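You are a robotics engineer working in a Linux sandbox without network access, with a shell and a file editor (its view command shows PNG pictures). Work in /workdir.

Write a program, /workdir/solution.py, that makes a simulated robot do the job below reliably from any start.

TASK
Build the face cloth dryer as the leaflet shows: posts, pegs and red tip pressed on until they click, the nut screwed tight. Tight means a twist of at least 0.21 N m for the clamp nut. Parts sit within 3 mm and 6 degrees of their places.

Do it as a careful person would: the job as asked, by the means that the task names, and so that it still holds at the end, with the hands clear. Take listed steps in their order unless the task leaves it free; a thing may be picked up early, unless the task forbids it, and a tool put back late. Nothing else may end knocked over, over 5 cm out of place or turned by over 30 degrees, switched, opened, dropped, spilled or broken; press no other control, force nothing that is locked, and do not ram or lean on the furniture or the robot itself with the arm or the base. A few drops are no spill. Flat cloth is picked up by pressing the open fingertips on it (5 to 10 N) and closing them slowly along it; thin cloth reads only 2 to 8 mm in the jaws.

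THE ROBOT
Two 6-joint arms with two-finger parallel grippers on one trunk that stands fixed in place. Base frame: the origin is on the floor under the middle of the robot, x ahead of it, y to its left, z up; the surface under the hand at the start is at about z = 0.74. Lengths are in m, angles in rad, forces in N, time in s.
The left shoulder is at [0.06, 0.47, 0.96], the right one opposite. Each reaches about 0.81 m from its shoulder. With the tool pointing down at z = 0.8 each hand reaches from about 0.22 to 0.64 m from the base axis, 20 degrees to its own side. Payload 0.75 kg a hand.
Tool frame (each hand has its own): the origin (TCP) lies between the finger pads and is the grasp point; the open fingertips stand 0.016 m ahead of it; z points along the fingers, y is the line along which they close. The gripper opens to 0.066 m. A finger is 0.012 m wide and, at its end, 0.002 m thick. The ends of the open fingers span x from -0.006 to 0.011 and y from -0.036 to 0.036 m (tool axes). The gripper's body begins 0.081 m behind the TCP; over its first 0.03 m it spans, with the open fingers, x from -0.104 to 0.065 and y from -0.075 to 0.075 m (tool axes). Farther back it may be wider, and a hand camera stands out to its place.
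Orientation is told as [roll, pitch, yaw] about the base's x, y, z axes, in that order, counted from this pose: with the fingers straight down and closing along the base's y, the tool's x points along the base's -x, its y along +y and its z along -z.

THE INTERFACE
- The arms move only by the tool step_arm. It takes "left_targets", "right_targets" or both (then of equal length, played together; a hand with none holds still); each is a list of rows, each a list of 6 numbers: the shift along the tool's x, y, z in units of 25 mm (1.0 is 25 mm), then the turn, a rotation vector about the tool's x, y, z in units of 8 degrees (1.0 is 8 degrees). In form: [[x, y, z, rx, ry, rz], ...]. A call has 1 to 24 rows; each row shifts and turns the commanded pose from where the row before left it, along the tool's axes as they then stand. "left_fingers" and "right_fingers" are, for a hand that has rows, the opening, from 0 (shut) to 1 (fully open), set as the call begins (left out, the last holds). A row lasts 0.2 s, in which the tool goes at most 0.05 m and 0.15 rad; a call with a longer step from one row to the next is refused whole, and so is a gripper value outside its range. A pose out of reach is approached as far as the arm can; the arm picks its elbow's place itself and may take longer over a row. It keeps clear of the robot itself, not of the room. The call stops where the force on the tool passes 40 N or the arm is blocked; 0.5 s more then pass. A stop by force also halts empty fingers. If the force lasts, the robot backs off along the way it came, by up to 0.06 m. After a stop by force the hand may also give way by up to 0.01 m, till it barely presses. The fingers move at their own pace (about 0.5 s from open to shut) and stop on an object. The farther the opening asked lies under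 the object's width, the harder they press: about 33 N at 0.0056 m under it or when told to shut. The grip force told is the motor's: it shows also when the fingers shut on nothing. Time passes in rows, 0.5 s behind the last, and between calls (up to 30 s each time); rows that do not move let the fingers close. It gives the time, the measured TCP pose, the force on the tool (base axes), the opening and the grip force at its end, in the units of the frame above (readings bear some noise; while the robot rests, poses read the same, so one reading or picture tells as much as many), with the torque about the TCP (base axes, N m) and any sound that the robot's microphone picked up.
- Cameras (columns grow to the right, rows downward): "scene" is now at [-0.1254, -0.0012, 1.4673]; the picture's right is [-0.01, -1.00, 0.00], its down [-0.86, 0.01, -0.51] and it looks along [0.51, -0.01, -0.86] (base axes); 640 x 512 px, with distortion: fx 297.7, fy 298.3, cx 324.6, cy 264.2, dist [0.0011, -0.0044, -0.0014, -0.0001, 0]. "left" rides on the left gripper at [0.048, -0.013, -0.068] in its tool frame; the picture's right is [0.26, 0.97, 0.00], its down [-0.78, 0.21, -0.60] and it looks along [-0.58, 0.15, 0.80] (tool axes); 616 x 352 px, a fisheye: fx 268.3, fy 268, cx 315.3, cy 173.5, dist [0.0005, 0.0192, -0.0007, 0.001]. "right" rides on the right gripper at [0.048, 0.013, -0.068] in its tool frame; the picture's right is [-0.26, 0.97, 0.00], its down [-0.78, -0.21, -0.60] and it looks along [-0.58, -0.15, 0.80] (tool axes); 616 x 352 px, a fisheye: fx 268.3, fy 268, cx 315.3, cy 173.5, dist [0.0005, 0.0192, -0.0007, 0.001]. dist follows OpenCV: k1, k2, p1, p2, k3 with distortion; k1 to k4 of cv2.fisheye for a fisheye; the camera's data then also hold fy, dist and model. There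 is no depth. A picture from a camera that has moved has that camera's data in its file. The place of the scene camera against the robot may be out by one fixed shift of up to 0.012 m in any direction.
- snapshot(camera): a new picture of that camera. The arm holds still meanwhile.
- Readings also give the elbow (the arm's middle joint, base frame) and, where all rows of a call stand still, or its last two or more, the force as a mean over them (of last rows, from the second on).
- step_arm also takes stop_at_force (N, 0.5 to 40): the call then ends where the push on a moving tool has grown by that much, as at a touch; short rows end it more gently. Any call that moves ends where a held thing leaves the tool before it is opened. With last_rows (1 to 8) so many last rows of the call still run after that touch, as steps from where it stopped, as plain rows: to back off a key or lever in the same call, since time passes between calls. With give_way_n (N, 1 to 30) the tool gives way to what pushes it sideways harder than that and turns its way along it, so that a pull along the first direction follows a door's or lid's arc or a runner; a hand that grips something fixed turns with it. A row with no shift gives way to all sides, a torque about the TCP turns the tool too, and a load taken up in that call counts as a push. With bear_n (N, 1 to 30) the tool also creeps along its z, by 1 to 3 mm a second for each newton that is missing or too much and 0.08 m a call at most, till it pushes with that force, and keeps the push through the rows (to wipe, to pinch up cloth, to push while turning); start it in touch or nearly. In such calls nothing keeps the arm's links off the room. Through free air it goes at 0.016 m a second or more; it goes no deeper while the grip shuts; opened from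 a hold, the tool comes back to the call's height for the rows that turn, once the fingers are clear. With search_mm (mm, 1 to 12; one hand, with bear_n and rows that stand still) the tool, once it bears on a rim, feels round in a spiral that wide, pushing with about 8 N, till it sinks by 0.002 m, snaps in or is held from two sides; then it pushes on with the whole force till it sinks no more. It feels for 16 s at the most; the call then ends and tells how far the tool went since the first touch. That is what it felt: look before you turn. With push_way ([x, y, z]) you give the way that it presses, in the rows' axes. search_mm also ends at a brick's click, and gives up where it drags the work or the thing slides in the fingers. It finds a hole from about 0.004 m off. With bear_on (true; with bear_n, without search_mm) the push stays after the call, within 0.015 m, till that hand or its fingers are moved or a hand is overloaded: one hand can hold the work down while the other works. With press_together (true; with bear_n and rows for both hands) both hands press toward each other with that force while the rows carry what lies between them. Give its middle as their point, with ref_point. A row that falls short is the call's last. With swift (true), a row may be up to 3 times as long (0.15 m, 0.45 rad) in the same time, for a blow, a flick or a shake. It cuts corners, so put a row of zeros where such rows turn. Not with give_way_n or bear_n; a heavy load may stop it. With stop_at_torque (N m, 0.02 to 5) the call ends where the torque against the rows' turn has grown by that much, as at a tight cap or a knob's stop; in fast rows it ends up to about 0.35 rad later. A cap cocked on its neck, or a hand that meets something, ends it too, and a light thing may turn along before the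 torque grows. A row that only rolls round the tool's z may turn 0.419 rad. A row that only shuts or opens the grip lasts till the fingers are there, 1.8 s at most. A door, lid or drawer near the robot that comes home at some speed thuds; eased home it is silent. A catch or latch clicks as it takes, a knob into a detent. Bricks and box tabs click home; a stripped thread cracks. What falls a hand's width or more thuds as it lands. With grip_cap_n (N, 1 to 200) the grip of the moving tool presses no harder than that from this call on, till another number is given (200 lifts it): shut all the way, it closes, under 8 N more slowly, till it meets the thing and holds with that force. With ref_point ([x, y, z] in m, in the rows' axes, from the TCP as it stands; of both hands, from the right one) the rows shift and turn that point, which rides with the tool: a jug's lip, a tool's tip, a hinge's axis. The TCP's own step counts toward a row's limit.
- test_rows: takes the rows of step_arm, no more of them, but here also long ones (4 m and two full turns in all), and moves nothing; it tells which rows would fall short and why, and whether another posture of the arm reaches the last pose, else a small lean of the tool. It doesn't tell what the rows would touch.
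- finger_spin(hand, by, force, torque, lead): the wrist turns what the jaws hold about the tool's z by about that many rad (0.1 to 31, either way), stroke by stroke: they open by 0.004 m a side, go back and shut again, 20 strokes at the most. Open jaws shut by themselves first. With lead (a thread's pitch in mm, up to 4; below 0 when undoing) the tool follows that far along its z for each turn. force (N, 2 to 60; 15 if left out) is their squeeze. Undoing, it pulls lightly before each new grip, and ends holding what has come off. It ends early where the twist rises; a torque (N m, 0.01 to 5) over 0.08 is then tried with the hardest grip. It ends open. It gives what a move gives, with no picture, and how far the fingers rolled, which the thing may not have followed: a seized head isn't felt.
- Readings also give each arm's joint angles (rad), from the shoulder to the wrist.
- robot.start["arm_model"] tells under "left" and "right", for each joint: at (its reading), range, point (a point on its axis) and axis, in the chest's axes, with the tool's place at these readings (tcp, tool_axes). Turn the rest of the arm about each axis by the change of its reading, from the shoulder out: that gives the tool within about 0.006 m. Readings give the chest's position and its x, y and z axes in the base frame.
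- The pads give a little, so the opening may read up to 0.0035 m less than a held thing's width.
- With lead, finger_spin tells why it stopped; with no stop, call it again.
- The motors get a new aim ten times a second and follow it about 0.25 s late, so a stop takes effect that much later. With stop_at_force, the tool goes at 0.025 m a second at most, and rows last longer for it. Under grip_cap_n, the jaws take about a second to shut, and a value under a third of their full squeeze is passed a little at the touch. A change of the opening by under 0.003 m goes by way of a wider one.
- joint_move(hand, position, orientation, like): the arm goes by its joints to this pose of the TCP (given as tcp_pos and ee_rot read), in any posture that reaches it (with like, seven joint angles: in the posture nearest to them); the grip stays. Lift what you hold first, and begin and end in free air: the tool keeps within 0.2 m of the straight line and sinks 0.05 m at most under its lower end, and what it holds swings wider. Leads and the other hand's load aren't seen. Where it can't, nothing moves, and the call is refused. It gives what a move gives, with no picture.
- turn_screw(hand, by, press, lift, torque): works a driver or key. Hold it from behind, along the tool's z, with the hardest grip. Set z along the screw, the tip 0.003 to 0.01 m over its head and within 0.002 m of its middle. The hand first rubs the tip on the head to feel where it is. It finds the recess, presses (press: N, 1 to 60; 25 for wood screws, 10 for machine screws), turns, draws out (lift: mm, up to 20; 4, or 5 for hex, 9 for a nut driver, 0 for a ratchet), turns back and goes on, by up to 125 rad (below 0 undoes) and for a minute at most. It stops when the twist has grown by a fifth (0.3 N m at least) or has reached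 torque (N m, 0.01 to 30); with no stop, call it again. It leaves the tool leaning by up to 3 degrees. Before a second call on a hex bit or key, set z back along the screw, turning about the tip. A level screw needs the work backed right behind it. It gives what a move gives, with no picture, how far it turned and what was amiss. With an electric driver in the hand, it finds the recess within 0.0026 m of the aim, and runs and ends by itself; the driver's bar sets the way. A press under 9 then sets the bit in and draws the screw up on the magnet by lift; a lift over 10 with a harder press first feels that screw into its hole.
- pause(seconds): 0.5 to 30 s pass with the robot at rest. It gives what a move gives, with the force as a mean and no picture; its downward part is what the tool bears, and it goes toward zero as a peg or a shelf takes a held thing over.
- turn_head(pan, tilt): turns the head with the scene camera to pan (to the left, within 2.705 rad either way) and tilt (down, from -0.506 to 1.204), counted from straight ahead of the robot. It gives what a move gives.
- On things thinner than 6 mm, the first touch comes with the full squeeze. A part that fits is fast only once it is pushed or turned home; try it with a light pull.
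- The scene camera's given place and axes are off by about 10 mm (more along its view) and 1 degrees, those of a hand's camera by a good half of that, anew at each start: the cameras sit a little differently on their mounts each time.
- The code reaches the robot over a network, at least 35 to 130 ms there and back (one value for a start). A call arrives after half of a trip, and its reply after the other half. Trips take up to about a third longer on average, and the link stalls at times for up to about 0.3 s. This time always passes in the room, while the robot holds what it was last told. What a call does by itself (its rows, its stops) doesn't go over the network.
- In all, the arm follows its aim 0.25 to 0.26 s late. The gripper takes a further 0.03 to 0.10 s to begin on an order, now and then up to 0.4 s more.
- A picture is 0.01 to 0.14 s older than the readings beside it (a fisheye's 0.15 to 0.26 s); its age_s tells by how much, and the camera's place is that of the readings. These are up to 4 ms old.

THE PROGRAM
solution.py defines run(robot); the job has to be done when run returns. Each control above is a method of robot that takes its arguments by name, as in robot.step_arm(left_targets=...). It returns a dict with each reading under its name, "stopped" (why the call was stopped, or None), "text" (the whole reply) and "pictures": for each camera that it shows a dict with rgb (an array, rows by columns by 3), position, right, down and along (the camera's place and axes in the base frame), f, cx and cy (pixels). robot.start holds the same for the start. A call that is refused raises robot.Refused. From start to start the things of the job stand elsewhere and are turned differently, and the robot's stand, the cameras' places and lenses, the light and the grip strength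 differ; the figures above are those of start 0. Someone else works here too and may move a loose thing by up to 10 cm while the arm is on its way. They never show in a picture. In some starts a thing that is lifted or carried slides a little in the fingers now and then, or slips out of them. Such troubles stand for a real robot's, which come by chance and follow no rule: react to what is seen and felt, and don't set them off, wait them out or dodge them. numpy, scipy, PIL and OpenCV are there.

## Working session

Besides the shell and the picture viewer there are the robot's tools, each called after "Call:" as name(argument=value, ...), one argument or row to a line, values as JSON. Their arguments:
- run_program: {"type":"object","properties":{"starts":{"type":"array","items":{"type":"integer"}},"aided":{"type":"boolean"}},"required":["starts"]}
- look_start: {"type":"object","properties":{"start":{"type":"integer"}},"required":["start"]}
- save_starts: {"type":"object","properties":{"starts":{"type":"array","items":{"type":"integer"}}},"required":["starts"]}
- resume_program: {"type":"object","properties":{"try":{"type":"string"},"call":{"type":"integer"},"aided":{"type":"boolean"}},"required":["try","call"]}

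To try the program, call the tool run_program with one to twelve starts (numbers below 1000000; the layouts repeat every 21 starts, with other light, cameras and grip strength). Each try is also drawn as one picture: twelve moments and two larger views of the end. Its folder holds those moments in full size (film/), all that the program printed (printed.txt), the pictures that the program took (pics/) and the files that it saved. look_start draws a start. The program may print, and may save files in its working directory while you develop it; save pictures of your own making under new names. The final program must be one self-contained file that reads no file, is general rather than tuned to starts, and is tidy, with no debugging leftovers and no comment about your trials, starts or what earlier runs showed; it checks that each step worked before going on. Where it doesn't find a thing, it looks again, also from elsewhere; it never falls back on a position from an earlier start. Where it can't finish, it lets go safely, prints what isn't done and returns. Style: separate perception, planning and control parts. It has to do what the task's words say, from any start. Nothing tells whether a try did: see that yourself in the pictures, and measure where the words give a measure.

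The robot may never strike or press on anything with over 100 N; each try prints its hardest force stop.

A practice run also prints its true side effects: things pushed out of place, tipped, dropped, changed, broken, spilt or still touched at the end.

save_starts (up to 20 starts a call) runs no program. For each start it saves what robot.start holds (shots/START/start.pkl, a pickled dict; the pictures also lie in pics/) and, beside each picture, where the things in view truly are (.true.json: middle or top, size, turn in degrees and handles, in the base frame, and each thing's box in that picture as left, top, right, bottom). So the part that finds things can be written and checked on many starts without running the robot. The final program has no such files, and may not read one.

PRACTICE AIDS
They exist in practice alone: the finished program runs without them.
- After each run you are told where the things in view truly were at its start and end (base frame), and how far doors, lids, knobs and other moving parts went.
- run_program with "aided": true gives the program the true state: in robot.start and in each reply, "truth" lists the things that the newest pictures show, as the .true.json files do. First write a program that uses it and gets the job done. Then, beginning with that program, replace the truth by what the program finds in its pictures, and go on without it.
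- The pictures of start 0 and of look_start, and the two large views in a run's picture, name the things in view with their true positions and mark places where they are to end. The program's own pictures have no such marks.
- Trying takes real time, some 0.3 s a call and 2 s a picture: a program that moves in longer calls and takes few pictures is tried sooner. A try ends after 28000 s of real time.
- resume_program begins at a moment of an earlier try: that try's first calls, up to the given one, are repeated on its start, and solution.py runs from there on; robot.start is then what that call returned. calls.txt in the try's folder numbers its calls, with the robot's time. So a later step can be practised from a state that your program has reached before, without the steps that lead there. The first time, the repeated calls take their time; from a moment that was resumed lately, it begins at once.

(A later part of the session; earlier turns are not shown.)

```bash
cd /workdir; sed -n 296,450p src/k_task.py
```

```text
                postures, before = hand.nearest(ends, postures), postures
                costs += np.where(np.abs(postures - before).max(1) < 0.4, 0.15 * hand.strain(postures), np.inf)
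            costs += np.where(gripper_room(ends, WIDE_OPEN, self.world.obstacles(foot)) > 5 * MM, 0, np.inf)
            best = min(best, (costs.min(), choices, costs.argmin()), key=lambda option: option[0])
        if not np.isfinite(best[0]):
            raise Trouble("no hand can slide the foot")
        if not self.take(foot, *best[1:]):
            return
        hand = best[1].hand
        servo, goal, level = self.servos[hand], shift(*way) @ hand.tool, foot.pose
        try:
            servo.line(goal)
            force, before = 5.0, np.inf
            for _ in range(25):
                left = (goal - hand.tool)[:3, 3] * [1, 1, 0]
                force, before = force + 1.5 * (left @ unit(way) > before - 1.5 * MM), left @ unit(way)
                tug = np.outer([force, force / 3], unit(left + 8 * MM * unit(way)))
                note("  tug %.1f" % force, left)
                if before < 3 * MM or force > 24 or servo.press(foot.middle, tug, unit(tug), goal):
                    break
            servo.relax()
        finally:
            self.let_go(hand, 8 * MM)
            foot.pose = shift(*(foot.pose[:2, 3] - level[:2, 3])) @ level
        share, = self.scout.measure([self.link.picture(hand)], {foot: spread([5, 5, 0.5], [0.2, 0.2, 12])})
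        note("  foot %.2f" % share, foot.pose[:3, 3])
        if share < self.scout.FAINT:
            foot.lose()
            raise Trouble("the foot is not where it was slid to")

    # ---- joining

    def add(self, name, places):
        """Join one more part of this name at one of the places."""
        if name == "hub":
            places[0][0].pose = self.planner.crown_pose()
        hand = self.fetch(self.world.parts[name], places)
        (Screwing if name == "nut" else Joining)(self, hand, places).run()

    # ---- the whole job

    def next_step(self):
        """Do the next thing that the leaflet asks for; False if there is none."""
        world = self.world
        if not world.surveyed:
            self.scout.survey()
            world.surveyed = True
        elif not world.foot_placed:
            self.place_foot()
            world.foot_placed = True
        elif world.open_steps():
            self.add(*world.open_steps()[0])
        else:
            return False
        return True

    def recover(self):
        """Put down what is not wanted or keeps failing in its present grip, and look for what is missing."""
        world = self.world
        if world.surveyed and world.open_steps():
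            wanted = world.open_steps()[0][0] if world.foot_placed else "foot"
            for hand in world.hands:
                if hand.load:
                    hand.load.setbacks += 1
                    if hand.load.name != wanted or hand.load.colour and hand.load.setbacks % 4 == 0:
                        self.put_down(hand, [])
            self.scout.search_missing(wanted)
            if world.foot.pose is None:
                raise Trouble("the foot is not to be found")

    def finish(self):
        """Leave the hands empty and clear, and tell what is not done."""
        world = self.world
        for hand in sorted(world.hands, key=lambda hand: not hand.load):
            try:
                if hand.load:
                    self.put_down(hand, [])
                self.mover.rest(hand)
            except Exception as trouble:
                print(f"the {hand.name} arm stays where it is:", trouble)
        undone = [f"{name} ({len(places)} to go)" for name, places in world.open_steps()]
        undone += [part.fault for part in world.built() if part.fault]
        print("not done: " + ", ".join(undone) if undone else "the dryer is built")

    def build(self):
        troubles = 0
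        while troubles < self.PATIENCE:
            try:
                if troubles:
                    self.recover()
                if not self.next_step():
                    break
                troubles = 0
            except Exception as trouble:
                print("trying again:", trouble)
                note(traceback.format_exc()) if not isinstance(trouble, Trouble) else None
                troubles += 1
        self.finish()


def fmt(twist):
    return np.round(twist / ([MM] * 3 + [DEG] * 3), 1)


class Joining:
    """Puts the part that a hand holds on its seat, while the other hand watches."""

    PECKS = np.array([[0, 0], [0, 0], [0, 0], [1, 0], [-1, 0], [0, 1], [0, -1]]) * 1.6 * MM

    def __init__(self, builder, hand, places):
        self.builder, self.hand, self.part, self.servo = builder, hand, hand.load, builder.servos[hand]
        self.kind, self.world, self.link = self.part.kind, builder.world, builder.link
        self.choice = builder.planner.placings(hand, self.part, [parent.pose @ seat for parent, seat in places], joining=True, held=True)
        if not np.isfinite(self.choice.costs[0]):
            raise Trouble(f"the {self.part.name} cannot be joined in this grip")
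        self.parent = places[self.choice.which[0]][0]
        self.seat = inv(self.parent.pose) @ self.choice.poses[0]
        self.watched, self.clicks, self.aside = False, self.link.clicks, np.zeros(2)
        self.postures = self.sweep()

    @property
    def home(self):
        return self.parent.pose @ self.seat

    def tool_at(self, height):
        return self.home @ shift(*self.aside, height) @ self.hand.grip

    def astray(self):
        """The twist from the seat to the part, in the seat's axes."""
        return offset(inv(self.home) @ self.part.pose, np.eye(4))

    @property
    def fast(self):
        return self.link.clicks > self.clicks

    @property
    def inside(self):
        astray = self.astray()
        return np.linalg.norm(astray[:2]) < 5 * MM and astray[2] < self.kind.entry - 3 * MM and np.linalg.norm(astray[3:5]) < 10 * DEG

    @property
    def done(self):
        return self.fast if self.kind.clicks else self.astray()[2] < self.kind.slack

    # ---- looking

    def watch(self, eye):
        """Bring the other hand to where it sees the joint across the sight from this eye; tell whether it got there."""
        points = apply(self.home, grid([-0.006, -0.006, 0.004], [0.006, 0.006, self.kind.entry + 0.016], 0.012).reshape(-1, 3))
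        there = self.builder.scout.watch(self.hand.other, points, eye, self.hand, self.postures)
        self.watched |= there
        return there

    def pictures(self, wider=False):
        """A picture from each hand and, if asked, one more from elsewhere."""
```

```bash
cd /workdir; cat src/d_vision.py
```

```text
# ======================================================================
# Perception: cameras, pictures and the fitting of shapes to their edges
# ======================================================================

TINTS = ("teal", "yellow", "red")


class Rig:
    """Where a camera truly is. A hand's rig also knows the errors of its arm's readings.

    Its errors: six joint offsets, a shift of the base, and a twist of the camera on its mount.
    """

    HAND_SIGMA = np.r_[np.array([.5, .5, .5, 1., 1.5, 6.]) * DEG, [1 * MM] * 3, [6 * MM] * 3, [1 * DEG] * 3]
    HEAD_SIGMA = np.r_[[1e-7] * 9, [10 * MM] * 3, [1 * DEG] * 3]

    def __init__(self, mount, chain=None):
        self.chain, self.nominal_mount = chain, mount
        self.errors = np.zeros(15)
        self.sigma = self.HAND_SIGMA if chain else self.HEAD_SIGMA
        self.white = np.full(3, 150.0)

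    @property
    def mount(self):
        return nudge(self.nominal_mount, self.errors[9:])

    def tool(self, joints_read):
        if not self.chain:
            return np.eye(4)
        return shift(*self.errors[6:9]) @ self.chain.tool(joints_read + self.errors[:6])

    def sensitivity(self, joints_read):
        """How the tool and the camera move with the errors: twists about the base's origin."""
        tool, camera = np.zeros((6, 15)), np.zeros((6, 15))
        T = self.tool(joints_read)
        if self.chain:
            tool[:, :6] = self.chain.jacobian(joints_read + self.errors[:6], -self.errors[6:9])
            tool[:3, 6:9] = np.eye(3)
        camera[:, 9:] = about_origin((T @ self.mount)[:3, 3]) @ np.kron(np.eye(2), T[:3, :3])
        return tool, tool + camera


def about_origin(point):
    """The matrix that restates a twist about this point as a twist about the origin."""
    M = np.eye(6)
    M[:3, 3:] = np.cross(np.eye(3), point)
    return M


def camera_frame(data):
    u, _, v = np.linalg.svd(np.c_[data["right"], data["down"], data["along"]])
    return frame(u @ v, data["position"])


def ramp(x, zero, one):
    return np.clip((x - zero) / (one - zero), 0, 1)


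class Picture:
    """A picture with its lens, its colours, and the parts of the robot that are in the way."""

    def __init__(self, data, rig, joints_read=None, opening=0.0, other_hands=()):
        self.rgb, self.rig, self.joints_read, self.opening = data["rgb"], rig, joints_read, opening
        self.focal = np.array([data["f"], data.get("fy", data["f"])])
        self.middle = np.array([data["cx"], data["cy"]])
        self.warp, self.fisheye = np.array(data["dist"]), data["model"] == "fisheye"
        self.size = np.array(self.rgb.shape[1::-1])
        self.other_hands = list(other_hands)
        self.jitter = np.zeros(6)
        self.luma_chroma = cv2.cvtColor(self.rgb.astype(np.float32), cv2.COLOR_RGB2YCrCb)
        self.refresh()

    def refresh(self):
        """Redo what depends on the rig: the colour maps and the mask of the hand's own fingers."""
        self._colours, self._nearness = {}, None
        self.in_lens = np.ones(self.rgb.shape[:2], bool)
        if self.fisheye:
            lit = np.argwhere(cv2.blur(self.rgb.max(2), (3, 3)) > 30)[::7, ::-1]
            v, u = np.indices(self.in_lens.shape)
            reach = min(np.linalg.norm(lit - self.middle, axis=1).max(initial=0), 1.15 * self.focal[0]) - 6
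            self.in_lens = np.hypot(u - self.middle[0], v - self.middle[1]) < reach
        self.in_lens[:3], self.in_lens[-3:], self.in_lens[:, :3], self.in_lens[:, -3:] = (False,) * 4
        self.clear = self.in_lens & ~self._fingers() if self.rig.chain else self.in_lens

    def _fingers(self):
        mask = np.zeros(self.rgb.shape[:2], np.uint8)
        for side in finger_frames(self.opening):
            for outline in FINGER_SKINS:
                seen = apply(inv(self.rig.mount) @ side, outline)
                pixels = self.pixels(seen[seen[:, 2] > 2 * MM])
                if len(pixels) > 2:
                    cv2.fillConvexPoly(mask, cv2.convexHull(pixels.round().astype(np.int32)), 1)
        return cv2.dilate(mask, np.ones((7, 7), np.uint8)) > 0

    @property
    def tool(self):
        return nudge(self.rig.tool(self.joints_read), self.jitter)

    @property
    def pose(self):
        return self.tool @ self.rig.mount

    def pixels(self, points):
        """Where points given in the camera's frame show."""
        k = self.warp
        if self.fisheye:
            r = np.maximum(np.hypot(points[:, 0], points[:, 1]), 1e-9)
            angle = np.minimum(np.arctan2(r, points[:, 2]), 1.6)
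            a2 = angle * angle
            flat = points[:, :2] * (angle * (1 + a2 * (k[0] + a2 * (k[1] + a2 * (k[2] + a2 * k[3])))) / r)[:, None]
        else:
            x = np.clip(points[:, :2] / np.maximum(points[:, 2:], 1e-6), -2, 2)
            r2, xy = (x * x).sum(1, keepdims=True), x[:, :1] * x[:, 1:]
            flat = x * (1 + r2 * (k[0] + r2 * (k[1] + r2 * k[4]))) + 2 * xy * k[2:4] + (r2 + 2 * x * x) * k[3:1:-1]
        return flat * self.focal + self.middle

    def project(self, points):
        return self.pixels(apply(inv(self.pose), points))

    def lookup(self, image, pixels):
        at = np.clip(pixels.round().astype(int), 0, self.size - 1)
        return image[at[..., 1], at[..., 0]]

    def colour(self, name):
        """How surely each pixel has this colour, from 0 to 1, against the table's own shade."""
        if name not in self._colours:
            self._colours = dict(list(self._colours.items())[-2:])
            level = (cv2.GaussianBlur(self.rgb.astype(np.float32), (0, 0), 0.6) + 4) / self.rig.white.astype(np.float32)
            red, blue = np.log(level[..., 0] / level[..., 1]), np.log(level[..., 2] / level[..., 1])
            light, plain = level.mean(2), ramp(np.hypot(red, blue), 0.4, 0.25)
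            self._colours[name] = {
                "teal": lambda: ramp(red, -0.15, -0.5) * ramp(blue, -0.7, -0.4) * ramp(level[..., 1], 0.08, 0.16),
                "yellow": lambda: ramp(blue + 1.5 * red, -0.15, -0.55) * ramp(red, -0.1, 0.05) * ramp(light, 0.1, 0.2),
                "red": lambda: ramp(red + 0.7 * np.minimum(blue, 0), 0.25, 0.6) * ramp(level[..., 0], 0.15, 0.3),
                "wood": lambda: ramp(red, 0.12, 0.28) * ramp(blue, -0.12, -0.3) * ramp(light, 0.08, 0.16),
                "white": lambda: ramp(red, 0.26, 0.18) * ramp(np.abs(blue), 0.35, 0.25) * np.maximum(
                    ramp(red, 0.02, 0.055) * ramp(light, 0.55, 0.72), ramp(light, 1.25, 1.4)),
                "dark": lambda: plain * ramp(light, 0.68, 0.52),
                "table": lambda: ramp(np.hypot(2 * red, blue), 0.16, 0.08) * ramp(light, 0.5, 0.65) * ramp(light, 1.4, 1.2),
            }[name]().astype(np.float32)
        return self._colours[name]

    def profiles(self, image, pixels, normals, steps):
        """The image along each normal, at these steps from its pixel."""
        total = 0
        for aside in (-0.8, 0.0, 0.8):
            at = (pixels + aside * normals[:, ::-1] * [1, -1])[:, None] + normals[:, None] * steps[None, :, None]
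            at = at.astype(np.float32)
            total = total + cv2.remap(image, at[..., 0], at[..., 1], cv2.INTER_LINEAR, borderMode=cv2.BORDER_REPLICATE)
        return total / 3

    def slopes(self):
        smooth = cv2.GaussianBlur(self.luma_chroma, (0, 0), 0.6)
        return [cv2.Scharr(smooth, -1, *order, scale=1 / 32) for order in ((1, 0), (0, 1))]

    def edge_nearness(self):
        """For eight directions of the normal: 255 on a clear edge of that direction, fading with distance."""
        if self._nearness is not None:
            return self._nearness
        du, dv = self.slopes()
        gain = 150 / self.rig.white.mean() / (cv2.GaussianBlur(self.luma_chroma[..., 0], (0, 0), 0.6) + 10)
        squares = np.array([(np.cos(a) * du + np.sin(a) * dv) ** 2 @ [1, 4, 4] * gain for a in np.arange(8) * np.pi / 8], np.float32)
        most, near = squares.max(0) + 1e-9, np.ones((3, 3), np.uint8)
        crest = ramp(10 * np.sqrt(most), 0.8, 4) * ramp(most / cv2.dilate(most, near), 0.4, 0.9)
        maps = np.where(self.clear, crest * (squares / most) ** 4, 0.3).astype(np.float32)
        for layer in maps:
            for _ in range(9):
                np.maximum(layer, 0.72 * cv2.dilate(layer, near), out=layer)
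        self._nearness = (255 * maps).astype(np.uint8)
        return self._nearness

    def alignment(self, pixels, normals):
        """How well edges of the picture run through these pixels and across their normals, from 0 to 1."""
        at = (pixels + grid([-0.8, -0.8, 0], [0.81, 0.81, 0], 0.8).reshape(-1, 1, 3)[..., :2]).astype(np.float32)
        du, dv = (cv2.remap(slope, at[..., 0], at[..., 1], cv2.INTER_LINEAR) for slope in self.slopes())
        across, total = (du * normals[:, :1] + dv * normals[:, 1:]) ** 2 @ [1, 4, 4], (du ** 2 + dv ** 2) @ [1, 4, 4] + 1e-6
        return (np.tanh(np.sqrt(total) / 4) * (across / total) ** 6).mean(1).max()

    def find_edges(self, pixels, normals, reach):
        """The distance along each normal to a clear edge near by, and its weight."""
        steps = np.arange(-reach - 1.5, reach + 1.51, 0.5)
        profile = self.profiles(self.luma_chroma, pixels, normals, steps)
        slope, steps = (profile[:, 3:] - profile[:, :-3]) / 1.5, (steps[3:] + steps[:-3]) / 2
        gain = 150 / self.rig.white.mean()
        strength = 10 * np.sqrt(gain * (slope ** 2 @ [1, 4, 4]) / (profile[:, 1:-2, 0] + 10))
        inner = strength[:, 1:-1]
        peak = (inner >= strength[:, :-2]) & (inner > strength[:, 2:])
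        score = np.where(peak, np.sqrt(inner) * np.exp(-0.5 * (steps[1:-1] / (0.7 * reach)) ** 2), 0)
        row, best = np.arange(len(pixels)), score.argmax(1) + 1
        a, b, c = (strength[row, best + i] for i in (-1, 0, 1))
        found = steps[best] + 0.5 * np.clip(0.5 * (a - c) / np.minimum(a - 2 * b + c, -1e-6), -1, 1)
        return found, np.where(score.max(1) > 0, ramp(b, 1.5, 6.5), 0)

    def find_border(self, pixels, normals, reach, inside, outside, known):
        """The distance along each outward normal to where one map gives way to another, and its weight."""
        steps = np.arange(-reach - 3.0, reach + 3.1)
        valid = self.lookup(known, pixels[:, None] + normals[:, None] * steps[None, :, None])
        within, beyond = (self.profiles(image, pixels, normals, steps) * valid for image in (inside, outside))
        within = (within[:, :-6] + within[:, 1:-5] + within[:, 2:-4]) / 3
        beyond = (beyond[:, 4:-2] + beyond[:, 5:-1] + beyond[:, 6:]) / 3
        steps, match = steps[3:-3], within * beyond
        row, best = np.arange(len(pixels)), (match * (1 - 0.5 * np.abs(steps) / reach)).argmax(1)
        return steps[best], ramp(match[row, best], 0.15, 0.6)


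class Body:
    """A thing with a shape, a colour and a pose in the base frame."""

    def __init__(self, name, shape, colour=None, pose=None):
        self.name, self.shape, self.colour, self.pose = name, shape, colour, pose
        self.members = [self]

    def moved(self, pose):
        return Body(self.name, self.shape, self.colour, pose)

    @property
    def middle(self):
        return apply(self.pose, self.shape.middle)


def together(bodies):
    """One rigid body that stands for these, in the frame of the first."""
    shape = Shape(0)
    for body in bodies:
        shape.include(body.shape, inv(bodies[0].pose) @ body.pose)
    whole = Body(bodies[0].name, shape.done(), bodies[0].colour if len(bodies) == 1 else None, bodies[0].pose)
    whole.members, shape.symmetry = bodies, bodies[0].shape.symmetry
    return whole


class Edges:
    """The samples of a shape's edges that one picture can show."""

    def __init__(self, picture, shape, pose, blockers=(), outline_only=False, known=None):
        camera = picture.pose
        eye, to_camera = apply(inv(pose), camera[:3, 3]), inv(camera) @ pose
        points, outward, seen, outline = shape.edges_from(eye)
        keep = np.flatnonzero(seen & outline if outline_only else seen)
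        local = apply(to_camera, points[keep])
        pixels, depth = picture.pixels(local), np.linalg.norm(local, axis=1)
        along = picture.pixels(local + 1e-4 * shape.tangent[keep] @ to_camera[:3, :3].T) - pixels
        out = picture.pixels(local + 1e-4 * outward[keep] @ to_camera[:3, :3].T) - pixels
        normals = unit(along[:, ::-1] * [1, -1])
        normals *= np.sign((normals * out).sum(1, keepdims=True) + 1e-12)
        good = np.linalg.norm(along, axis=1) > 0.25e-4 * picture.focal[0] / depth
        self.facing = int(good.sum())
        good &= picture.lookup(picture.clear if known is None else known, pixels)
        if good.any():
            good[good] = ~shape.hides(points[keep[good]], eye)
        world = apply(pose, points[keep])
        for other in blockers:
            if good.any():
                back = inv(other.pose)
                good[good] = ~other.shape.hides(apply(back, world[good]), apply(back, camera[:3, 3]), 0.3 * MM)
        self.index, self.outline = keep[good], outline[keep[good]]
        self.points, self.pixels, self.normals = world[good], pixels[good], normals[good]
        moved = [picture.pixels(local[good] + 1e-5 * axis) for axis in camera[:3, :3]]
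        self.motion = (np.stack(moved, 2) - self.pixels[..., None]) / 1e-5
        self.gradient = np.einsum("ij,ijk->ik", self.normals, self.motion)

    def __len__(self):
        return len(self.points)

    def response(self, pivot):
        """How far each sample moves along its normal, in pixels, for a twist about the pivot."""
        return np.c_[self.gradient, np.cross(self.points - pivot, self.gradient)]

    def shares(self, pivot):
        """Weights that add up to 1; samples that tell what few others tell weigh more."""
        effects = self.response(pivot) * np.repeat([2 * MM, 3 * DEG], 3)
        leverage = (effects @ np.linalg.inv(effects.T @ effects + 3 * np.eye(6)) * effects).sum(1)
        return 0.6 * leverage / leverage.sum() + 0.4 / len(self)


def in_the_way(picture, body, others):
    """Those of the other bodies that may hide some of this one."""
    eye = picture.pose[:3, 3]
    sight = body.middle - eye
    found = []
    for other in list(others) + picture.other_hands:
        if other is not body and other.pose is not None:
            share = np.clip((other.middle - eye) @ sight / (sight @ sight), 0, 1)
            if np.linalg.norm(other.middle - eye - share * sight) < other.shape.radius + share * body.shape.radius:
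                found.append(other)
    return found


def spread(millimetres, degrees, axes=np.eye(3)):
    """The covariance of a twist, from its spreads along and about these axes."""
    both = np.kron(np.eye(2), axes)
    sigma = np.r_[np.broadcast_to(millimetres, 3) * MM, np.broadcast_to(degrees, 3) * DEG]
    return both @ np.diag(sigma ** 2) @ both.T


def best_twist(picture, edges, body, doubt, rng):
    """Of the twists about the body's middle that the doubt allows, the one that best matches its edges."""
    motion = np.concatenate([edges.motion, np.cross((edges.points - body.middle)[:, None], edges.motion)], 2)
    direction = np.round(np.arctan2(*edges.normals.T[::-1]) / np.pi * 8).astype(int) % 8
    worth, stiffness = min(70, 0.7 * len(edges)) * edges.shares(body.middle), np.linalg.inv(doubt)
    tinted = body.colour in TINTS
    tint = 0.3 + 0.7 * ramp(picture.colour(body.colour), 0.1, 0.5) if tinted else None
    inward = (-2 * edges.normals * edges.outline[:, None]).round().astype(int)

    def score(twists):
        at = edges.pixels + (twists @ motion.reshape(-1, 6).T).reshape(len(twists), -1, 2)
        at = np.clip(at + 0.5, 2, picture.size - 3).astype(int)
        match = picture.edge_nearness()[direction, at[..., 1], at[..., 0]] / np.float32(255)
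        if tinted:
            match *= tint[at[..., 1] + inward[:, 1], at[..., 0] + inward[:, 0]]
        return match @ worth - 2 * np.sqrt(1 + (twists @ stiffness * twists).sum(1))

    effects = edges.response(body.middle)
    twists = rng.normal(size=(2500, 6)) @ np.linalg.cholesky(doubt).T * rng.uniform(0, 2, (2500, 1))
    scores = score(twists)
    for keep, pixels in ((200, 3), (140, 2.5), (100, 2), (70, 1.5), (50, 1), (35, 1), (25, 0.7), (15, 0.5)):
        scatter = np.linalg.inv(stiffness + effects.T @ effects / len(effects) / pixels ** 2)
        steps = rng.normal(size=(keep, 14, 6)) @ np.linalg.cholesky(scatter).T * rng.random((keep, 14, 1))
        steps[:, 0] = 0
        tried = twists[np.argsort(-scores)[:keep], None] + steps
        scores = score(tried.reshape(-1, 6)).reshape(keep, -1)
        twists, scores = tried[np.arange(keep), scores.argmax(1)], scores.max(1)
    return twists[scores.argmax()]


class Fit:
    """A joint least-squares fit of bodies, and if asked of the rigs, to the edges in some pictures.

    Each body comes with the covariance of its pose, about its middle. Each picture may be off its
    rig's prediction by a small jitter, but for the anchor, in whose frame the result is then exact.
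    """

    JITTER = np.array([0.3 * MM] * 3 + [0.1 * DEG] * 3)
    SAMPLES_WORTH = 60

    def __init__(self, pictures, doubts, others=(), rigs=(), anchor=None, steady=False, jitter=1):
        self.pictures, self.bodies, self.others, self.rigs = list(pictures), list(doubts), list(others), list(rigs)
        self.first_poses = [self._centred(body) for body in self.bodies]
        blocks = [np.linalg.inv(doubts[body]) for body in self.bodies]
        self.loose = [] if steady else [p for p in self.pictures if p is not anchor]
        blocks += [np.diag((jitter * self.JITTER) ** -2)] * len(self.loose)
        blocks += [np.diag(rig.sigma ** -2) for rig in self.rigs]
        ends = np.cumsum([len(block) for block in blocks])
        self.columns = {id(thing): np.arange(end - len(block), end)
                        for thing, block, end in zip(self.bodies + self.loose + self.rigs, blocks, ends)}
        self.prior = block_diag(*blocks)
        self.information = self.prior
        self.unmatched = []

    @staticmethod
    def _centred(body):
        return frame(body.pose[:3, :3], body.middle)

    def _measure(self, picture, shape, pose, colour, reach, blockers, known=None):
        edges = Edges(picture, shape, pose, blockers, outline_only=colour is not None, known=known)
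        if len(edges) < 6:
            return None
        if colour is None:
            found, weight = picture.find_edges(edges.pixels, edges.normals, reach)
        else:
            inside = picture.colour(colour)
            outside = picture.colour("table") if colour == "wood" else 1 - inside
            found, weight = picture.find_border(edges.pixels, edges.normals, reach, inside, outside,
                                                picture.clear if known is None else known)
        return edges, found, weight * min(1.0, self.SAMPLES_WORTH / len(edges))

    def _terms(self, reach, by_colour):
        """Per picture and body: the unknowns concerned, their effects, the offsets found, their weights."""
        for picture in self.pictures:
            rig_moves = picture.rig.sensitivity(picture.joints_read) if picture.rig in self.rigs else None
            for body in self.bodies:
                if (by_colour and body.colour is None) or (picture, body) in self.unmatched:
                    continue
                blockers = in_the_way(picture, body, self.bodies + self.others)
                seen = self._measure(picture, body.shape, body.pose, body.colour if by_colour else None, reach, blockers)
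                if seen:
                    edges, found, weight = seen
                    columns, effects = [self.columns[id(body)]], [edges.response(body.middle)]
                    if picture in self.loose:
                        columns.append(self.columns[id(picture)])
                        effects.append(-edges.response(picture.tool[:3, 3]))
                    if rig_moves:
                        columns.append(self.columns[id(picture.rig)])
                        effects.append(-edges.response(np.zeros(3)) @ rig_moves[1])
                    yield np.concatenate(columns), np.hstack(effects), found, weight
            if rig_moves and picture.rig.chain:
                yield from self._finger_terms(picture, rig_moves, reach, by_colour)

    def _finger_terms(self, picture, rig_moves, reach, by_colour):
        for side in finger_frames(picture.opening):
            seen = self._measure(picture, FINGER, picture.tool @ side, "dark" if by_colour else None,
                                 reach, (), picture.in_lens)
            if seen:
                edges, found, weight = seen
                effects = edges.response(np.zeros(3)) @ (rig_moves[0] - rig_moves[1])
                yield self.columns[id(picture.rig)], effects, found, weight / len(self.pictures)

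    def _step(self, reach, by_colour):
        terms = list(self._terms(reach, by_colour))
        drift = [offset(self._centred(body), first) for body, first in zip(self.bodies, self.first_poses)]
        drift = np.concatenate(drift + [p.jitter for p in self.loose] + [rig.errors for rig in self.rigs])
        step = np.zeros(len(drift))
        for scale in reach * np.array([0.7, 0.4, 0.3, 0.3]):
            self.information, pull = self.prior.copy(), -self.prior @ drift
            for columns, effects, found, weight in terms:
                misfit = (found - effects @ step[columns]) / scale
                weighted = effects.T * (weight / (1 + misfit ** 2) ** 2 / max(0.35 * reach, 0.4) ** 2)
                self.information[np.ix_(columns, columns)] += weighted @ effects
                pull[columns] += weighted @ found
            step = np.linalg.solve(self.information, pull)
        self._take(step)

    def _take(self, step):
        for body in self.bodies:
            body.pose = nudge(self._centred(body), step[self.columns[id(body)]]) @ shift(*-body.shape.middle)
        for picture in self.loose:
            picture.jitter = picture.jitter + step[self.columns[id(picture)]]
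        for rig in self.rigs:
            rig.errors = rig.errors + step[self.columns[id(rig)]]

    def lock_on(self, rng):
        """Match each body in each picture in turn, searching as widely as the earlier matches leave room."""
        self.unmatched = list(product(self.pictures, self.bodies))
        for picture in self.pictures:
            for body in self.bodies:
                self.unmatched.remove((picture, body))
                edges = Edges(picture, body.shape, body.pose, in_the_way(picture, body, self.bodies + self.others))
                if len(edges) < 12:
                    continue
                relative = np.zeros((6, len(self.prior)))
                relative[:, self.columns[id(body)]] = np.eye(6)
                if picture in self.loose:
                    relative[:, self.columns[id(picture)]] = -about_origin(picture.tool[:3, 3] - body.middle)
                gain = np.linalg.solve(self.information, relative.T)
                doubt = relative @ gain
                twist = best_twist(picture, edges, body, doubt + spread(0.3, 0.3), rng)
                self._take(gain @ np.linalg.solve(doubt, twist))
                self.run((), (2, 1.5))
        return self

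    def run(self, by_colour=(), by_edges=(3, 2, 1.5, 1.2)):
        """Steps with these reaches in pixels: first to the borders of colours, then to all edges."""
        for reach in by_colour:
            self._step(reach, True)
        for reach in by_edges:
            self._step(reach, False)
        return self

    def covariance(self, body):
        columns = self.columns[id(body)]
        return np.linalg.inv(self.information)[np.ix_(columns, columns)]


def turn_of_holes(pictures, body, others):
    """By how much a body with six-sided holes is turned from its pose, where a picture shows that plainly; else 0."""
    turns, plainest = np.arange(0, 60, 4) * DEG, (0.45, 0.0)
    for picture in pictures:
        blockers, scores = in_the_way(picture, body, others), []
        for turn in turns:
            edges = Edges(picture, body.shape, body.pose @ frame(rz(turn)), blockers)
            rim = body.shape.kind[edges.index] == 1
            if rim.sum() < 18:
                break
            scores.append(picture.alignment(edges.pixels[rim], edges.normals[rim]))
        else:
            phase = np.angle((scores - np.min(scores)) ** 3 @ np.exp(6j * turns))
            plainest = max(plainest, (np.ptp(scores) * (max(scores) > 0.75), phase / 6))
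    return plainest[1]


def support(pictures, body, others=()):
    """The share of a body's visible edges that the pictures confirm, and how many were visible.

    Edges in deep shadow tell little either way.
    """
    confirmed = visible = 0
    for picture in pictures:
        edges = Edges(picture, body.shape, body.pose, in_the_way(picture, body, others))
        if len(edges):
            found, weight = picture.find_edges(edges.pixels, edges.normals, 1.5)
            weight = weight * (np.abs(found) < 0.8)
            if body.colour not in (None, "white", "wood"):
                within = picture.lookup(picture.colour(body.colour), edges.pixels - 2 * edges.normals)
                weight = weight * np.where(edges.outline, ramp(within, 0.1, 0.4), 1)
            shade = picture.lookup(picture.luma_chroma[..., 0], edges.pixels - 2 * edges.normals) / picture.rig.white.mean()
            weight = np.maximum(weight, 0.35 * ramp(shade, 0.16, 0.08))
            confirmed, visible = confirmed + weight @ edges.shares(body.middle) * len(edges), visible + len(edges)
    return confirmed / max(visible, 1), visible
```

```bash
cd /workdir; cat src/j_scout.py; cat dev/t121.py; cat dev/fv.py
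```

```text
# ======================================================================
# Looking: taking pictures where they are needed, and keeping the world up to date
# ======================================================================

def held_doubt(hand):
    """How far a held part may lie from where it is thought to: it can slide on the pads and turn between them."""
    tool = hand.tool
    to_middle = about_origin(apply(tool, FINGERTIP) - hand.load.middle)
    return to_middle @ spread([3, 1, 3], [4, 8, 2.5], tool[:3, :3]) @ to_middle.T


def square_up(hand):
    """Lay the pads flat on a part that is held for joining, with its axis along or across them; tell the doubt that is left."""
    part, closing, tip = hand.load, hand.tool[:3, 1], apply(hand.tool, FINGERTIP)
    axis = part.pose[:3, 2]
    along = abs(axis @ closing) > 0.7
    across = hand.tool[:3, 2] if along else unit(axis - closing * (axis @ closing))
    part.pose = frame(turn_onto(axis, closing * np.sign(axis @ closing) if along else across), tip) @ shift(*-tip) @ part.pose
    hand.grip, to_middle = inv(part.pose) @ hand.tool, about_origin(tip - part.middle)
    turns = [0.7, 8, 0.7 if along else 3]
    return to_middle @ spread([3, 0.7, 3], turns, np.c_[np.cross(closing, across), closing, across]) @ to_middle.T


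class Scout:
    FAINT, SURE, PLAIN = 0.35, 0.45, 0.57

    def __init__(self, link, world, planner, mover, rng):
        self.link, self.world, self.planner, self.mover, self.rng = link, world, planner, mover, rng
        self.overview = None
        self.lenses = {hand: Picture(link.robot.start["pictures"][hand.name], hand.rig, hand.joints, WIDE_OPEN)
                       for hand in world.hands}

    def _layer(self, height):
        """An obstacle that stands for all that may lie on the table unseen."""
        return Body("unseen", slab_shape(0, 700, 0, 1500, -20, height), pose=self.world.table.pose)

    def _corners(self):
        world = self.world
        return (np.array([world.front_edge - 0.01, world.table.pose[1, 3] + 0.02]),
                np.array([world.rack.middle[0] + 0.27, world.board.middle[1] + 0.3]))

    def survey(self):
        """Find the boards, learn the errors of both arms and their cameras, and find every part."""
        world = self.world
        for hand in world.hands:
            self.mover.travel(hand, hand.rest, WIDE_OPEN, [self._layer(150)], may_send_away=False)
        self.overview = self._find_furniture()
        pictures = self._tour(*self._corners(), 16)
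        self._calibrate(pictures, self.overview)
        self._find(pictures, *self._corners())
        every = [body for body in world.things(world.leaflet) if body.colour]
        Fit(pictures, {body: spread(3, 5) if isinstance(body, Part) else spread([3, 3, 0.3], [0.1, 0.1, 1]) for body in every},
            world.things(*every), rigs=[hand.rig for hand in world.hands]).run((), (2, 1.5, 1.2))
        self._look_closer(self._find(pictures, *self._corners()))
        if self.missing():
            self._search(*self._corners(), 12)

    def _find_furniture(self):
        world = self.world
        for pan, tilt in ((-0.1, 0.95), (-0.1, 0.8), (0.1, 1.05)):
            self.link.call("turn_head", pan=pan, tilt=tilt)
            picture = self.link.scene_picture()
            balance_white(picture.rig, [picture], world.height)
            boards = self._boards_in(picture)
            if not boards:
                continue
            world.board.pose, world.rack.pose = (board.pose for board in boards)
            world.leaflet.pose = find_leaflet(picture, world.leaflet.shape, world.height, world.rack.pose)
            corner = self._table_corner([picture])
            if corner is not None and world.leaflet.pose is not None:
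                world.set_table(corner @ shift(y=15 * MM))
                self._expect_posts()
                return picture
        raise Trouble("the table and its two boards are not to be seen")

    def _boards_in(self, picture):
        """Copies of the board and of the rack, placed where the picture shows them; none if it does not."""
        world = self.world
        boards = [body.moved(middle @ shift(*-body.shape.middle[:2]))
                  for body, middle in zip((world.board, world.rack), find_boards(picture, world.height) or ())]
        if boards:
            Fit([picture], {body: spread([12, 12, 0.5], [0.1, 0.1, 2]) for body in boards}, steady=True).run((8, 5, 3), (2, 1.5))
        return boards

    def _table_corner(self, pictures):
        """The frame at the table's near right corner, or None."""
        x, y, z = *self.world.rack.pose[:2, 3], self.world.height
        front = find_table_edge(pictures, shift(x - 0.08, y, z), (-0.3, 0.6))
        side = find_table_edge(pictures, frame(rz(np.pi / 2), (x, y - 0.42, z)), (-0.4, 0.04))
        return None if front is None or side is None else front @ shift(y=apply(inv(front), side[:3, 3])[1])

    def _expect_posts(self):
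        for name, y in (("short post", 0.0), ("threaded post", -60 * MM)):
            self.world.parts[name][0].pose = self.world.board.pose @ frame(rz(np.pi / 2), (0, y, 0))

    def _tour(self, low, high, count):
        """Pictures of a stretch of the table, from the hands that hold nothing."""
        world, unseen = self.world, [self._layer(55)]
        hands = [hand for hand in world.hands if not hand.load]
        cells = grid([*low, world.height], [*high, world.height], max(np.max(high - low) / 45, 0.01)).reshape(-1, 3)
        pictures = []
        for hand, postures in self.planner.survey_views(hands, self.lenses, cells, count, world.obstacles() + unseen).items():
            for q in postures:
                try:
                    self.mover.make_room(hand, [q])
                    self.mover.travel(hand, q, WIDE_OPEN, unseen)
                    pictures.append(self.link.picture(hand))
                except Trouble as trouble:
                    print("a view is left out:", trouble)
            if postures:
                self.mover.rest(hand)
        return pictures

    def _calibrate(self, pictures, overview):
        """Fit the rigs to the fingers and the boards, then the other fixed things to the pictures."""
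        world, rigs = self.world, [hand.rig for hand in self.world.hands]
        for rig in rigs:
            own = [picture for picture in pictures if picture.rig is rig]
            balance_white(rig, own, world.height)
            Fit(own[:4], {}, rigs=[rig], steady=True).run((40, 25, 15, 8), (4, 3, 2))
            for picture in own:
                picture.refresh()
            balance_white(rig, own, world.height)
        boards = {body: spread([15, 15, 0.3], [0.1, 0.1, 2]) for body in (world.board, world.rack)}
        Fit(pictures, boards, rigs=rigs).run((50, 35, 20, 12, 8, 5), (4, 3, 2, 1.5, 1.2))
        Fit(pictures, {world.leaflet: spread([20, 20, 0.5], [0.1, 0.1, 3])}, steady=True).run((25, 15, 8, 4), (3, 2))
        Fit([overview], {body: spread(0.1, 0.01) for body in boards}, rigs=[overview.rig], steady=True).run((12, 8, 5, 3), (2, 1.5))
        corner = self._table_corner(pictures + [overview])
        if corner is not None:
            world.set_table(corner)
        self._expect_posts()
        for name in ("short post", "threaded post"):
            post = world.parts[name][0]
            Fit(best_pictures(pictures, post, 5), {post: spread([1.5, 1.5, 0.7], [1, 1, 2])}, world.things(post)).run()
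        for lens in self.lenses.values():
            lens.refresh()

    def _find(self, pictures, low, high):
        """Look for all parts that have no known place; tell the names and places of what shows but is not made out."""
        world = self.world
        finder = Finder(pictures, world.things(), world.height, self.rng)
        for name in ("foot", "dish", "hub", "cover", "coupler", "red tip", "nut", "peg", "arm"):
            missing = [part for part in world.parts[name] if part.pose is None]
            if missing:
                near = np.maximum(low, [world.front_edge + 0.01, -9]) if missing[0].colour == "dark" else low
                finder.find(missing, near, high, upright=missing[0].kind.stands)
        return finder.hints

    def _look_closer(self, hints):
        for name, place in hints[:5]:
            if any(part.name == name for part in self.missing()):
                note(" closer", name, place)
                self._find(self._tour(place[:2] - 0.06, place[:2] + 0.06, 5), place[:2] - 0.09, place[:2] + 0.09)

    def missing(self):
        return [part for parts in self.world.parts.values() for part in parts if part.pose is None]

    def _search(self, low, high, count):
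        """Look for the missing parts on a stretch of the table, from new viewpoints."""
        low, high = np.maximum(low, self._corners()[0]), np.minimum(high, self._corners()[1])
        if (high > low).all():
            note(" search", [part.name for part in self.missing()], low, high)
            self._look_closer(self._find(self._tour(low, high, count), low, high))

    def _follow_dryer(self, picture):
        """If the dryer has been shifted, measure it anew."""
        world, foot = self.world, self.world.foot
        dryer, others = together(world.built()), world.things(*world.built())
        before = support([picture], dryer, others)[0]
        for far in (35, 8):
            Fit([picture], {dryer: spread([far, far, 0.3], [0.1, 0.1, 10])}, others, steady=True).lock_on(self.rng)
        note(" dryer", fmt(offset(dryer.pose, foot.pose)), before, support([picture], dryer, others))
        if np.abs(dryer.pose - foot.pose)[:3, 3].max() > 5 * MM and support([picture], dryer, others)[0] > max(before + 0.12, self.SURE):
            change = dryer.pose @ inv(foot.pose)
            for part in dryer.members:
                part.pose = change @ part.pose
            world.foot_placed &= len(dryer.members) > 1

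    def _follow_boards(self, picture):
        """If someone has moved a board, measure it anew, with all that lay on it."""
        world = self.world
        for board, seen in zip((world.board, world.rack), self._boards_in(picture)):
            change, others = seen.pose @ inv(board.pose), world.built()
            corners = apply(board.pose, board.shape.corners[-1])
            note(" board", board.name, np.abs(apply(change, corners) - corners).max(), support([picture], seen, others), support([picture], board, others))
            if np.abs(apply(change, corners) - corners).max() < 12 * MM or (
                    support([picture], seen, others)[0] < support([picture], board, others)[0] + 0.1):
                continue
            lying = world.loose(*(hand.load for hand in world.hands))
            riders = [part for part in lying if ground_at(part.middle[None], [board], 0.0)[0]]
            for body in [board] + riders:
                body.pose = change @ body.pose
            low, high = board.middle[:2] - 0.22, board.middle[:2] + 0.22
            pictures = self._tour(np.maximum(low, self._corners()[0]), high, 10)
            Fit(pictures, {board: spread([8, 8, 0.3], [0.1, 0.1, 1.5])}, steady=True).run((20, 12, 8, 5), (3, 2, 1.5, 1.2))
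            for part in riders:
                part.pose = board.pose @ inv(seen.pose) @ part.pose
            for part in lying:
                if part.colour and (np.abs(part.middle - board.middle) < 0.21).all():
                    part.pose = None
            self._find(pictures, np.maximum(low, self._corners()[0]), high)

    def search_missing(self, wanted):
        """Look for parts that were just lost, first near by; and all over the table if none of the wanted name is at hand."""
        world = self.world
        lost = [part for part in self.missing() if part.last_seen is not None]
        if lost or world.foot.doubts or not any(hand.load for hand in world.hands):
            for hand in world.hands:
                self.mover.rest(hand)
            picture = self.link.scene_picture(self.overview.rig)
            if world.foot.pose is not None:
                self._follow_dryer(picture)
                world.foot.doubts = 0
            self._follow_boards(picture)
        for part in lost:
            if part.pose is None:
                self._search(part.last_seen[:2] - 0.14, part.last_seen[:2] + 0.14, 5)
            part.last_seen = None
        spare = [part for part in world.parts[wanted] if part.pose is not None and not part.parent]
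        if not spare or world.foot.pose is None or any(part.pose is None for part in lost):
            self._search(*self._corners(), 12)

    def measure(self, pictures, doubts, anchor=0, reconsider=False):
        """Fit bodies to the pictures, exactly so in one picture's frame; tell how well each is confirmed."""
        others = self.world.things(*(member for body in doubts for member in body.members))
        Fit(pictures, doubts, others, anchor=pictures[anchor], jitter=7).lock_on(self.rng).run((), (1.5, 1.2, 1.2))
        for body in doubts:
            if reconsider and body.shape.spine is not None:
                Judge(pictures, body, others).reconsider(body)
            if body.shape.symmetry == 6 and len(body.members) == 1:
                body.pose = body.pose @ frame(rz(turn_of_holes(pictures, body, others + list(doubts))))
        return [support(pictures, body, others + list(doubts))[0] for body in doubts]

    def measure_joined(self, pictures, part, guide):
        """Fit a part and the guide that it is in as one body, then each by itself within the joint's play."""
        pair, relative = together(guide.members + [part]), inv(guide.pose) @ part.pose
        self.measure(pictures, {pair: spread(3, [1, 1, 3])})
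        guide.pose, part.pose = pair.pose, pair.pose @ relative
        return self.measure(pictures, {part: spread([0.7, 0.7, 2.5], [2, 2, 3]), guide: spread([0.5, 0.5, 1.5], 0.3)})

    def measure_crown(self, pictures):
        """Measure the threaded post with all that it carries, which turns a little in its joints."""
        self.world.straighten()
        post = self.world.parts["threaded post"][0]
        crown = together(self.world.above(post))
        share, = self.measure(pictures, {crown: spread([3, 3, 2], [1, 1, 8])})
        note("  crown %.2f" % share, fmt(offset(crown.pose, post.pose)))
        if share > self.FAINT:
            self.world.correct(post, crown.pose)

    def watch(self, hand, points, eye, acting, postures):
        """Bring a hand to where it sees these points across the sight from an eye, clear of the acting hand in all those postures."""
        world = self.world
        sweep = [body for q in postures for body in acting.bodies(q)]
        blockers = acting.bodies(postures[0]) + [body for body in world.things(acting.load) if body.middle[2] > 0.8]
        for depth in (0.1, 0.15, 0.25):
            q = self.planner.best_view(hand, points, blockers, world.obstacles() + sweep, eye, depth)
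            try:
                if q is not None:
                    self.mover.travel(hand, q, WIDE_OPEN, may_send_away=False)
                    return True
            except Trouble as trouble:
                print("a view is left out:", trouble)
        return False
"""collect arm fits with true lookalike -> /tmp/arms_RUN.pkl"""
from fv import *
for run in sys.argv[1:]:
    R=Replay(run); arms=[i for i,p in enumerate(R.parts) if p.name=='arm']; sh=R.parts[arms[0]].shape; LK=sh.lookalikes[::2]; out=[]; log=[]
    def nearest(D): return max(range(8),key=lambda k:np.trace(LK[k][:3,:3].T@D[:3,:3]))
    last=R.F[-1]['after']['parts']
    for i in arms:
        seq=[f for f in R.F if i in f['doubts'] and f['before']['parts'][i][2] is None and i not in f['groups']]
        if last[i][2] is None or not seq: continue
        C=np.eye(4); nxt=None; seen=set()
        for f in seq[::-1]:
            b,a=f['before']['parts'][i][1],f['after']['parts'][i][1]; held=[h[4]==i for h in f['before']['hands']]
            joint=len(f['doubts'])>1
            if joint and nxt is not None and nxt!='joint': break
            if nxt=='look' and (any(held) or np.linalg.norm(apply(a,sh.middle)-apply(prev_b,sh.middle))>1e-4): break
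            kind='joint' if joint else 'meet' if any(held) else 'look'
            rejected=kind=='meet' and f['r'][0]<.35
            if not rejected and (f['n'] not in seen) and (joint or f['k'].get('reconsider')):
                k=nearest(C); seen.add(f['n'])
                if not joint or any(held): out.append((f,kind,a@C,k)); log.append('%s%d%s'%(kind[0],f['n'],'*%d'%k if k else '')) if not joint else None
            if not joint and not rejected: C=LK[nearest(inv(b)@a)]@C
            nxt,prev_b=kind,b
    # keep only the first joint fit of each episode
    keep=[o for j,o in enumerate(out) if o[1]!='joint' or j+1==len(out) or out[j+1][1]!='joint']
    data=[]
    for f,kind,T,k in keep:
        _,P,bodies=R.fit(f,'before'); raw=[]
        data.append(dict(run=run,n=f['n'],kind=kind,true=T,wrong=k,f=f,pics=[(dict(rgb=p.rgb,f=p.focal[0],fy=p.focal[1],cx=p.middle[0],cy=p.middle[1],dist=p.warp,model='fisheye')) for p in P]))
    pickle.dump(data,open('/tmp/arms_%s.pkl'%run,'wb')); print(run,len(data),*log,flush=True)
"""usage: fv.py RUN n1 n2 ... [z=size] : draws the fits that ended at these call numbers"""
from harness import *
def fits(d):
    f=open(d+'/fits.pkl','rb'); out=[]
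    while True:
        try: out.append(pickle.load(f))
        except EOFError: return out
def rundir(r): return glob.glob('/workdir/runs/%s*'%r)[0]
class Replay:
    def __init__(s,r):
        s.d=rundir(r); s.L=load(s.d); s.F=fits(s.d)
        ck=glob.glob(s.d+'/ck_*.pkl'); st=s.L[0][2]
        n0=int(open(s.d+'/n0').read()) if os.path.exists(s.d+'/n0') else int(open(s.d+'/notes.txt').read().split()[0][1:])
        s.n0=n0; s.B=Builder(Fake(pickle.load(open('/workdir/shots/0/start.pkl','rb'))))
        s.parts=[p for ps in s.B.world.parts.values() for p in ps]
    def call(s,n): return s.L[n-s.n0]
    def fit(s,n,when='after'):
        f=n if isinstance(n,dict) else next(f for f in s.F if f['n']==n); n=f['n']; restore(s.B,f[when]); H=s.B.world.hands; pics=[]
        for h,q,op,jit in f['pics']:
            m=n
            at=(H[h].rig.chain.tool(q)@H[h].rig.nominal_mount)[:3,3]; cand=[]
            while m>max(n-25,s.n0):
                if H[h].name in s.call(m)[2].get('pictures',{}) and s.call(m)[0]=='snapshot': cand.append((round(np.linalg.norm(camera_frame(s.call(m)[2]['pictures'][H[h].name])[:3,3]-at)/2e-4),-m))
                m-=1
            m=-min(cand)[1]
            p=Picture(s.call(m)[2]['pictures'][H[h].name],H[h].rig,q,op,H[h].other.bodies())
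            if when=='after': p.jitter=jit
            pics.append(p)
        bodies=[s.parts[i] for i in f['doubts']]
        for k,i in enumerate(f['doubts']):
            if i in f.get('groups',{}):
                bodies[k]=together([s.parts[m] for m in f['groups'][i][0]])
                if when=='after': bodies[k].pose=f['groups'][i][1]
        return f,pics,bodies
if __name__=='__main__':
    R=Replay(sys.argv[1]); o=dict(a.split('=') for a in sys.argv[2:] if '=' in a); ims=[];lab=[]
    for n in [int(a) for a in sys.argv[2:] if '=' not in a]:
        f,pics,bodies=R.fit(n,'before' if o.get('redo') else o.get('when','after'))
        if o.get('redo'):
            old=[b.pose for b in bodies]; t=time.time(); r=R.B.scout.measure(pics,dict(zip(bodies,f['doubts'].values())),**f['k'])
            print(n,np.round(f['r'],2),np.round(r,2),*[np.round(offset(b.pose,T)/([MM]*3+[DEG]*3),1) for b,T in zip(bodies,old)],'%.1fs'%(time.time()-t))
        for p in pics:
            box='auto'
            if 'w' in o:
                c=p.project(apply(bodies[0].pose,np.array(eval(o.get('at','[0,0,0]')))*MM)[None])[0].astype(int); w=int(o['w'])//2
                c=np.clip(c,w,p.size-w); box=(c[0]-w,c[1]-w,c[0]+w,c[1]+w)
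            if o.get('full'): box=None
            ims.append(draw(p,[] if o.get('raw') else bodies,float(o.get('z',400)),box,gamma=float(o.get('g',.7)),others=R.B.world.things(*[m for b in bodies for m in b.members])+bodies)); lab.append(n)
    mosaic(ims,int(o.get('c',4)),'/workdir/v/a.png',lab)
```

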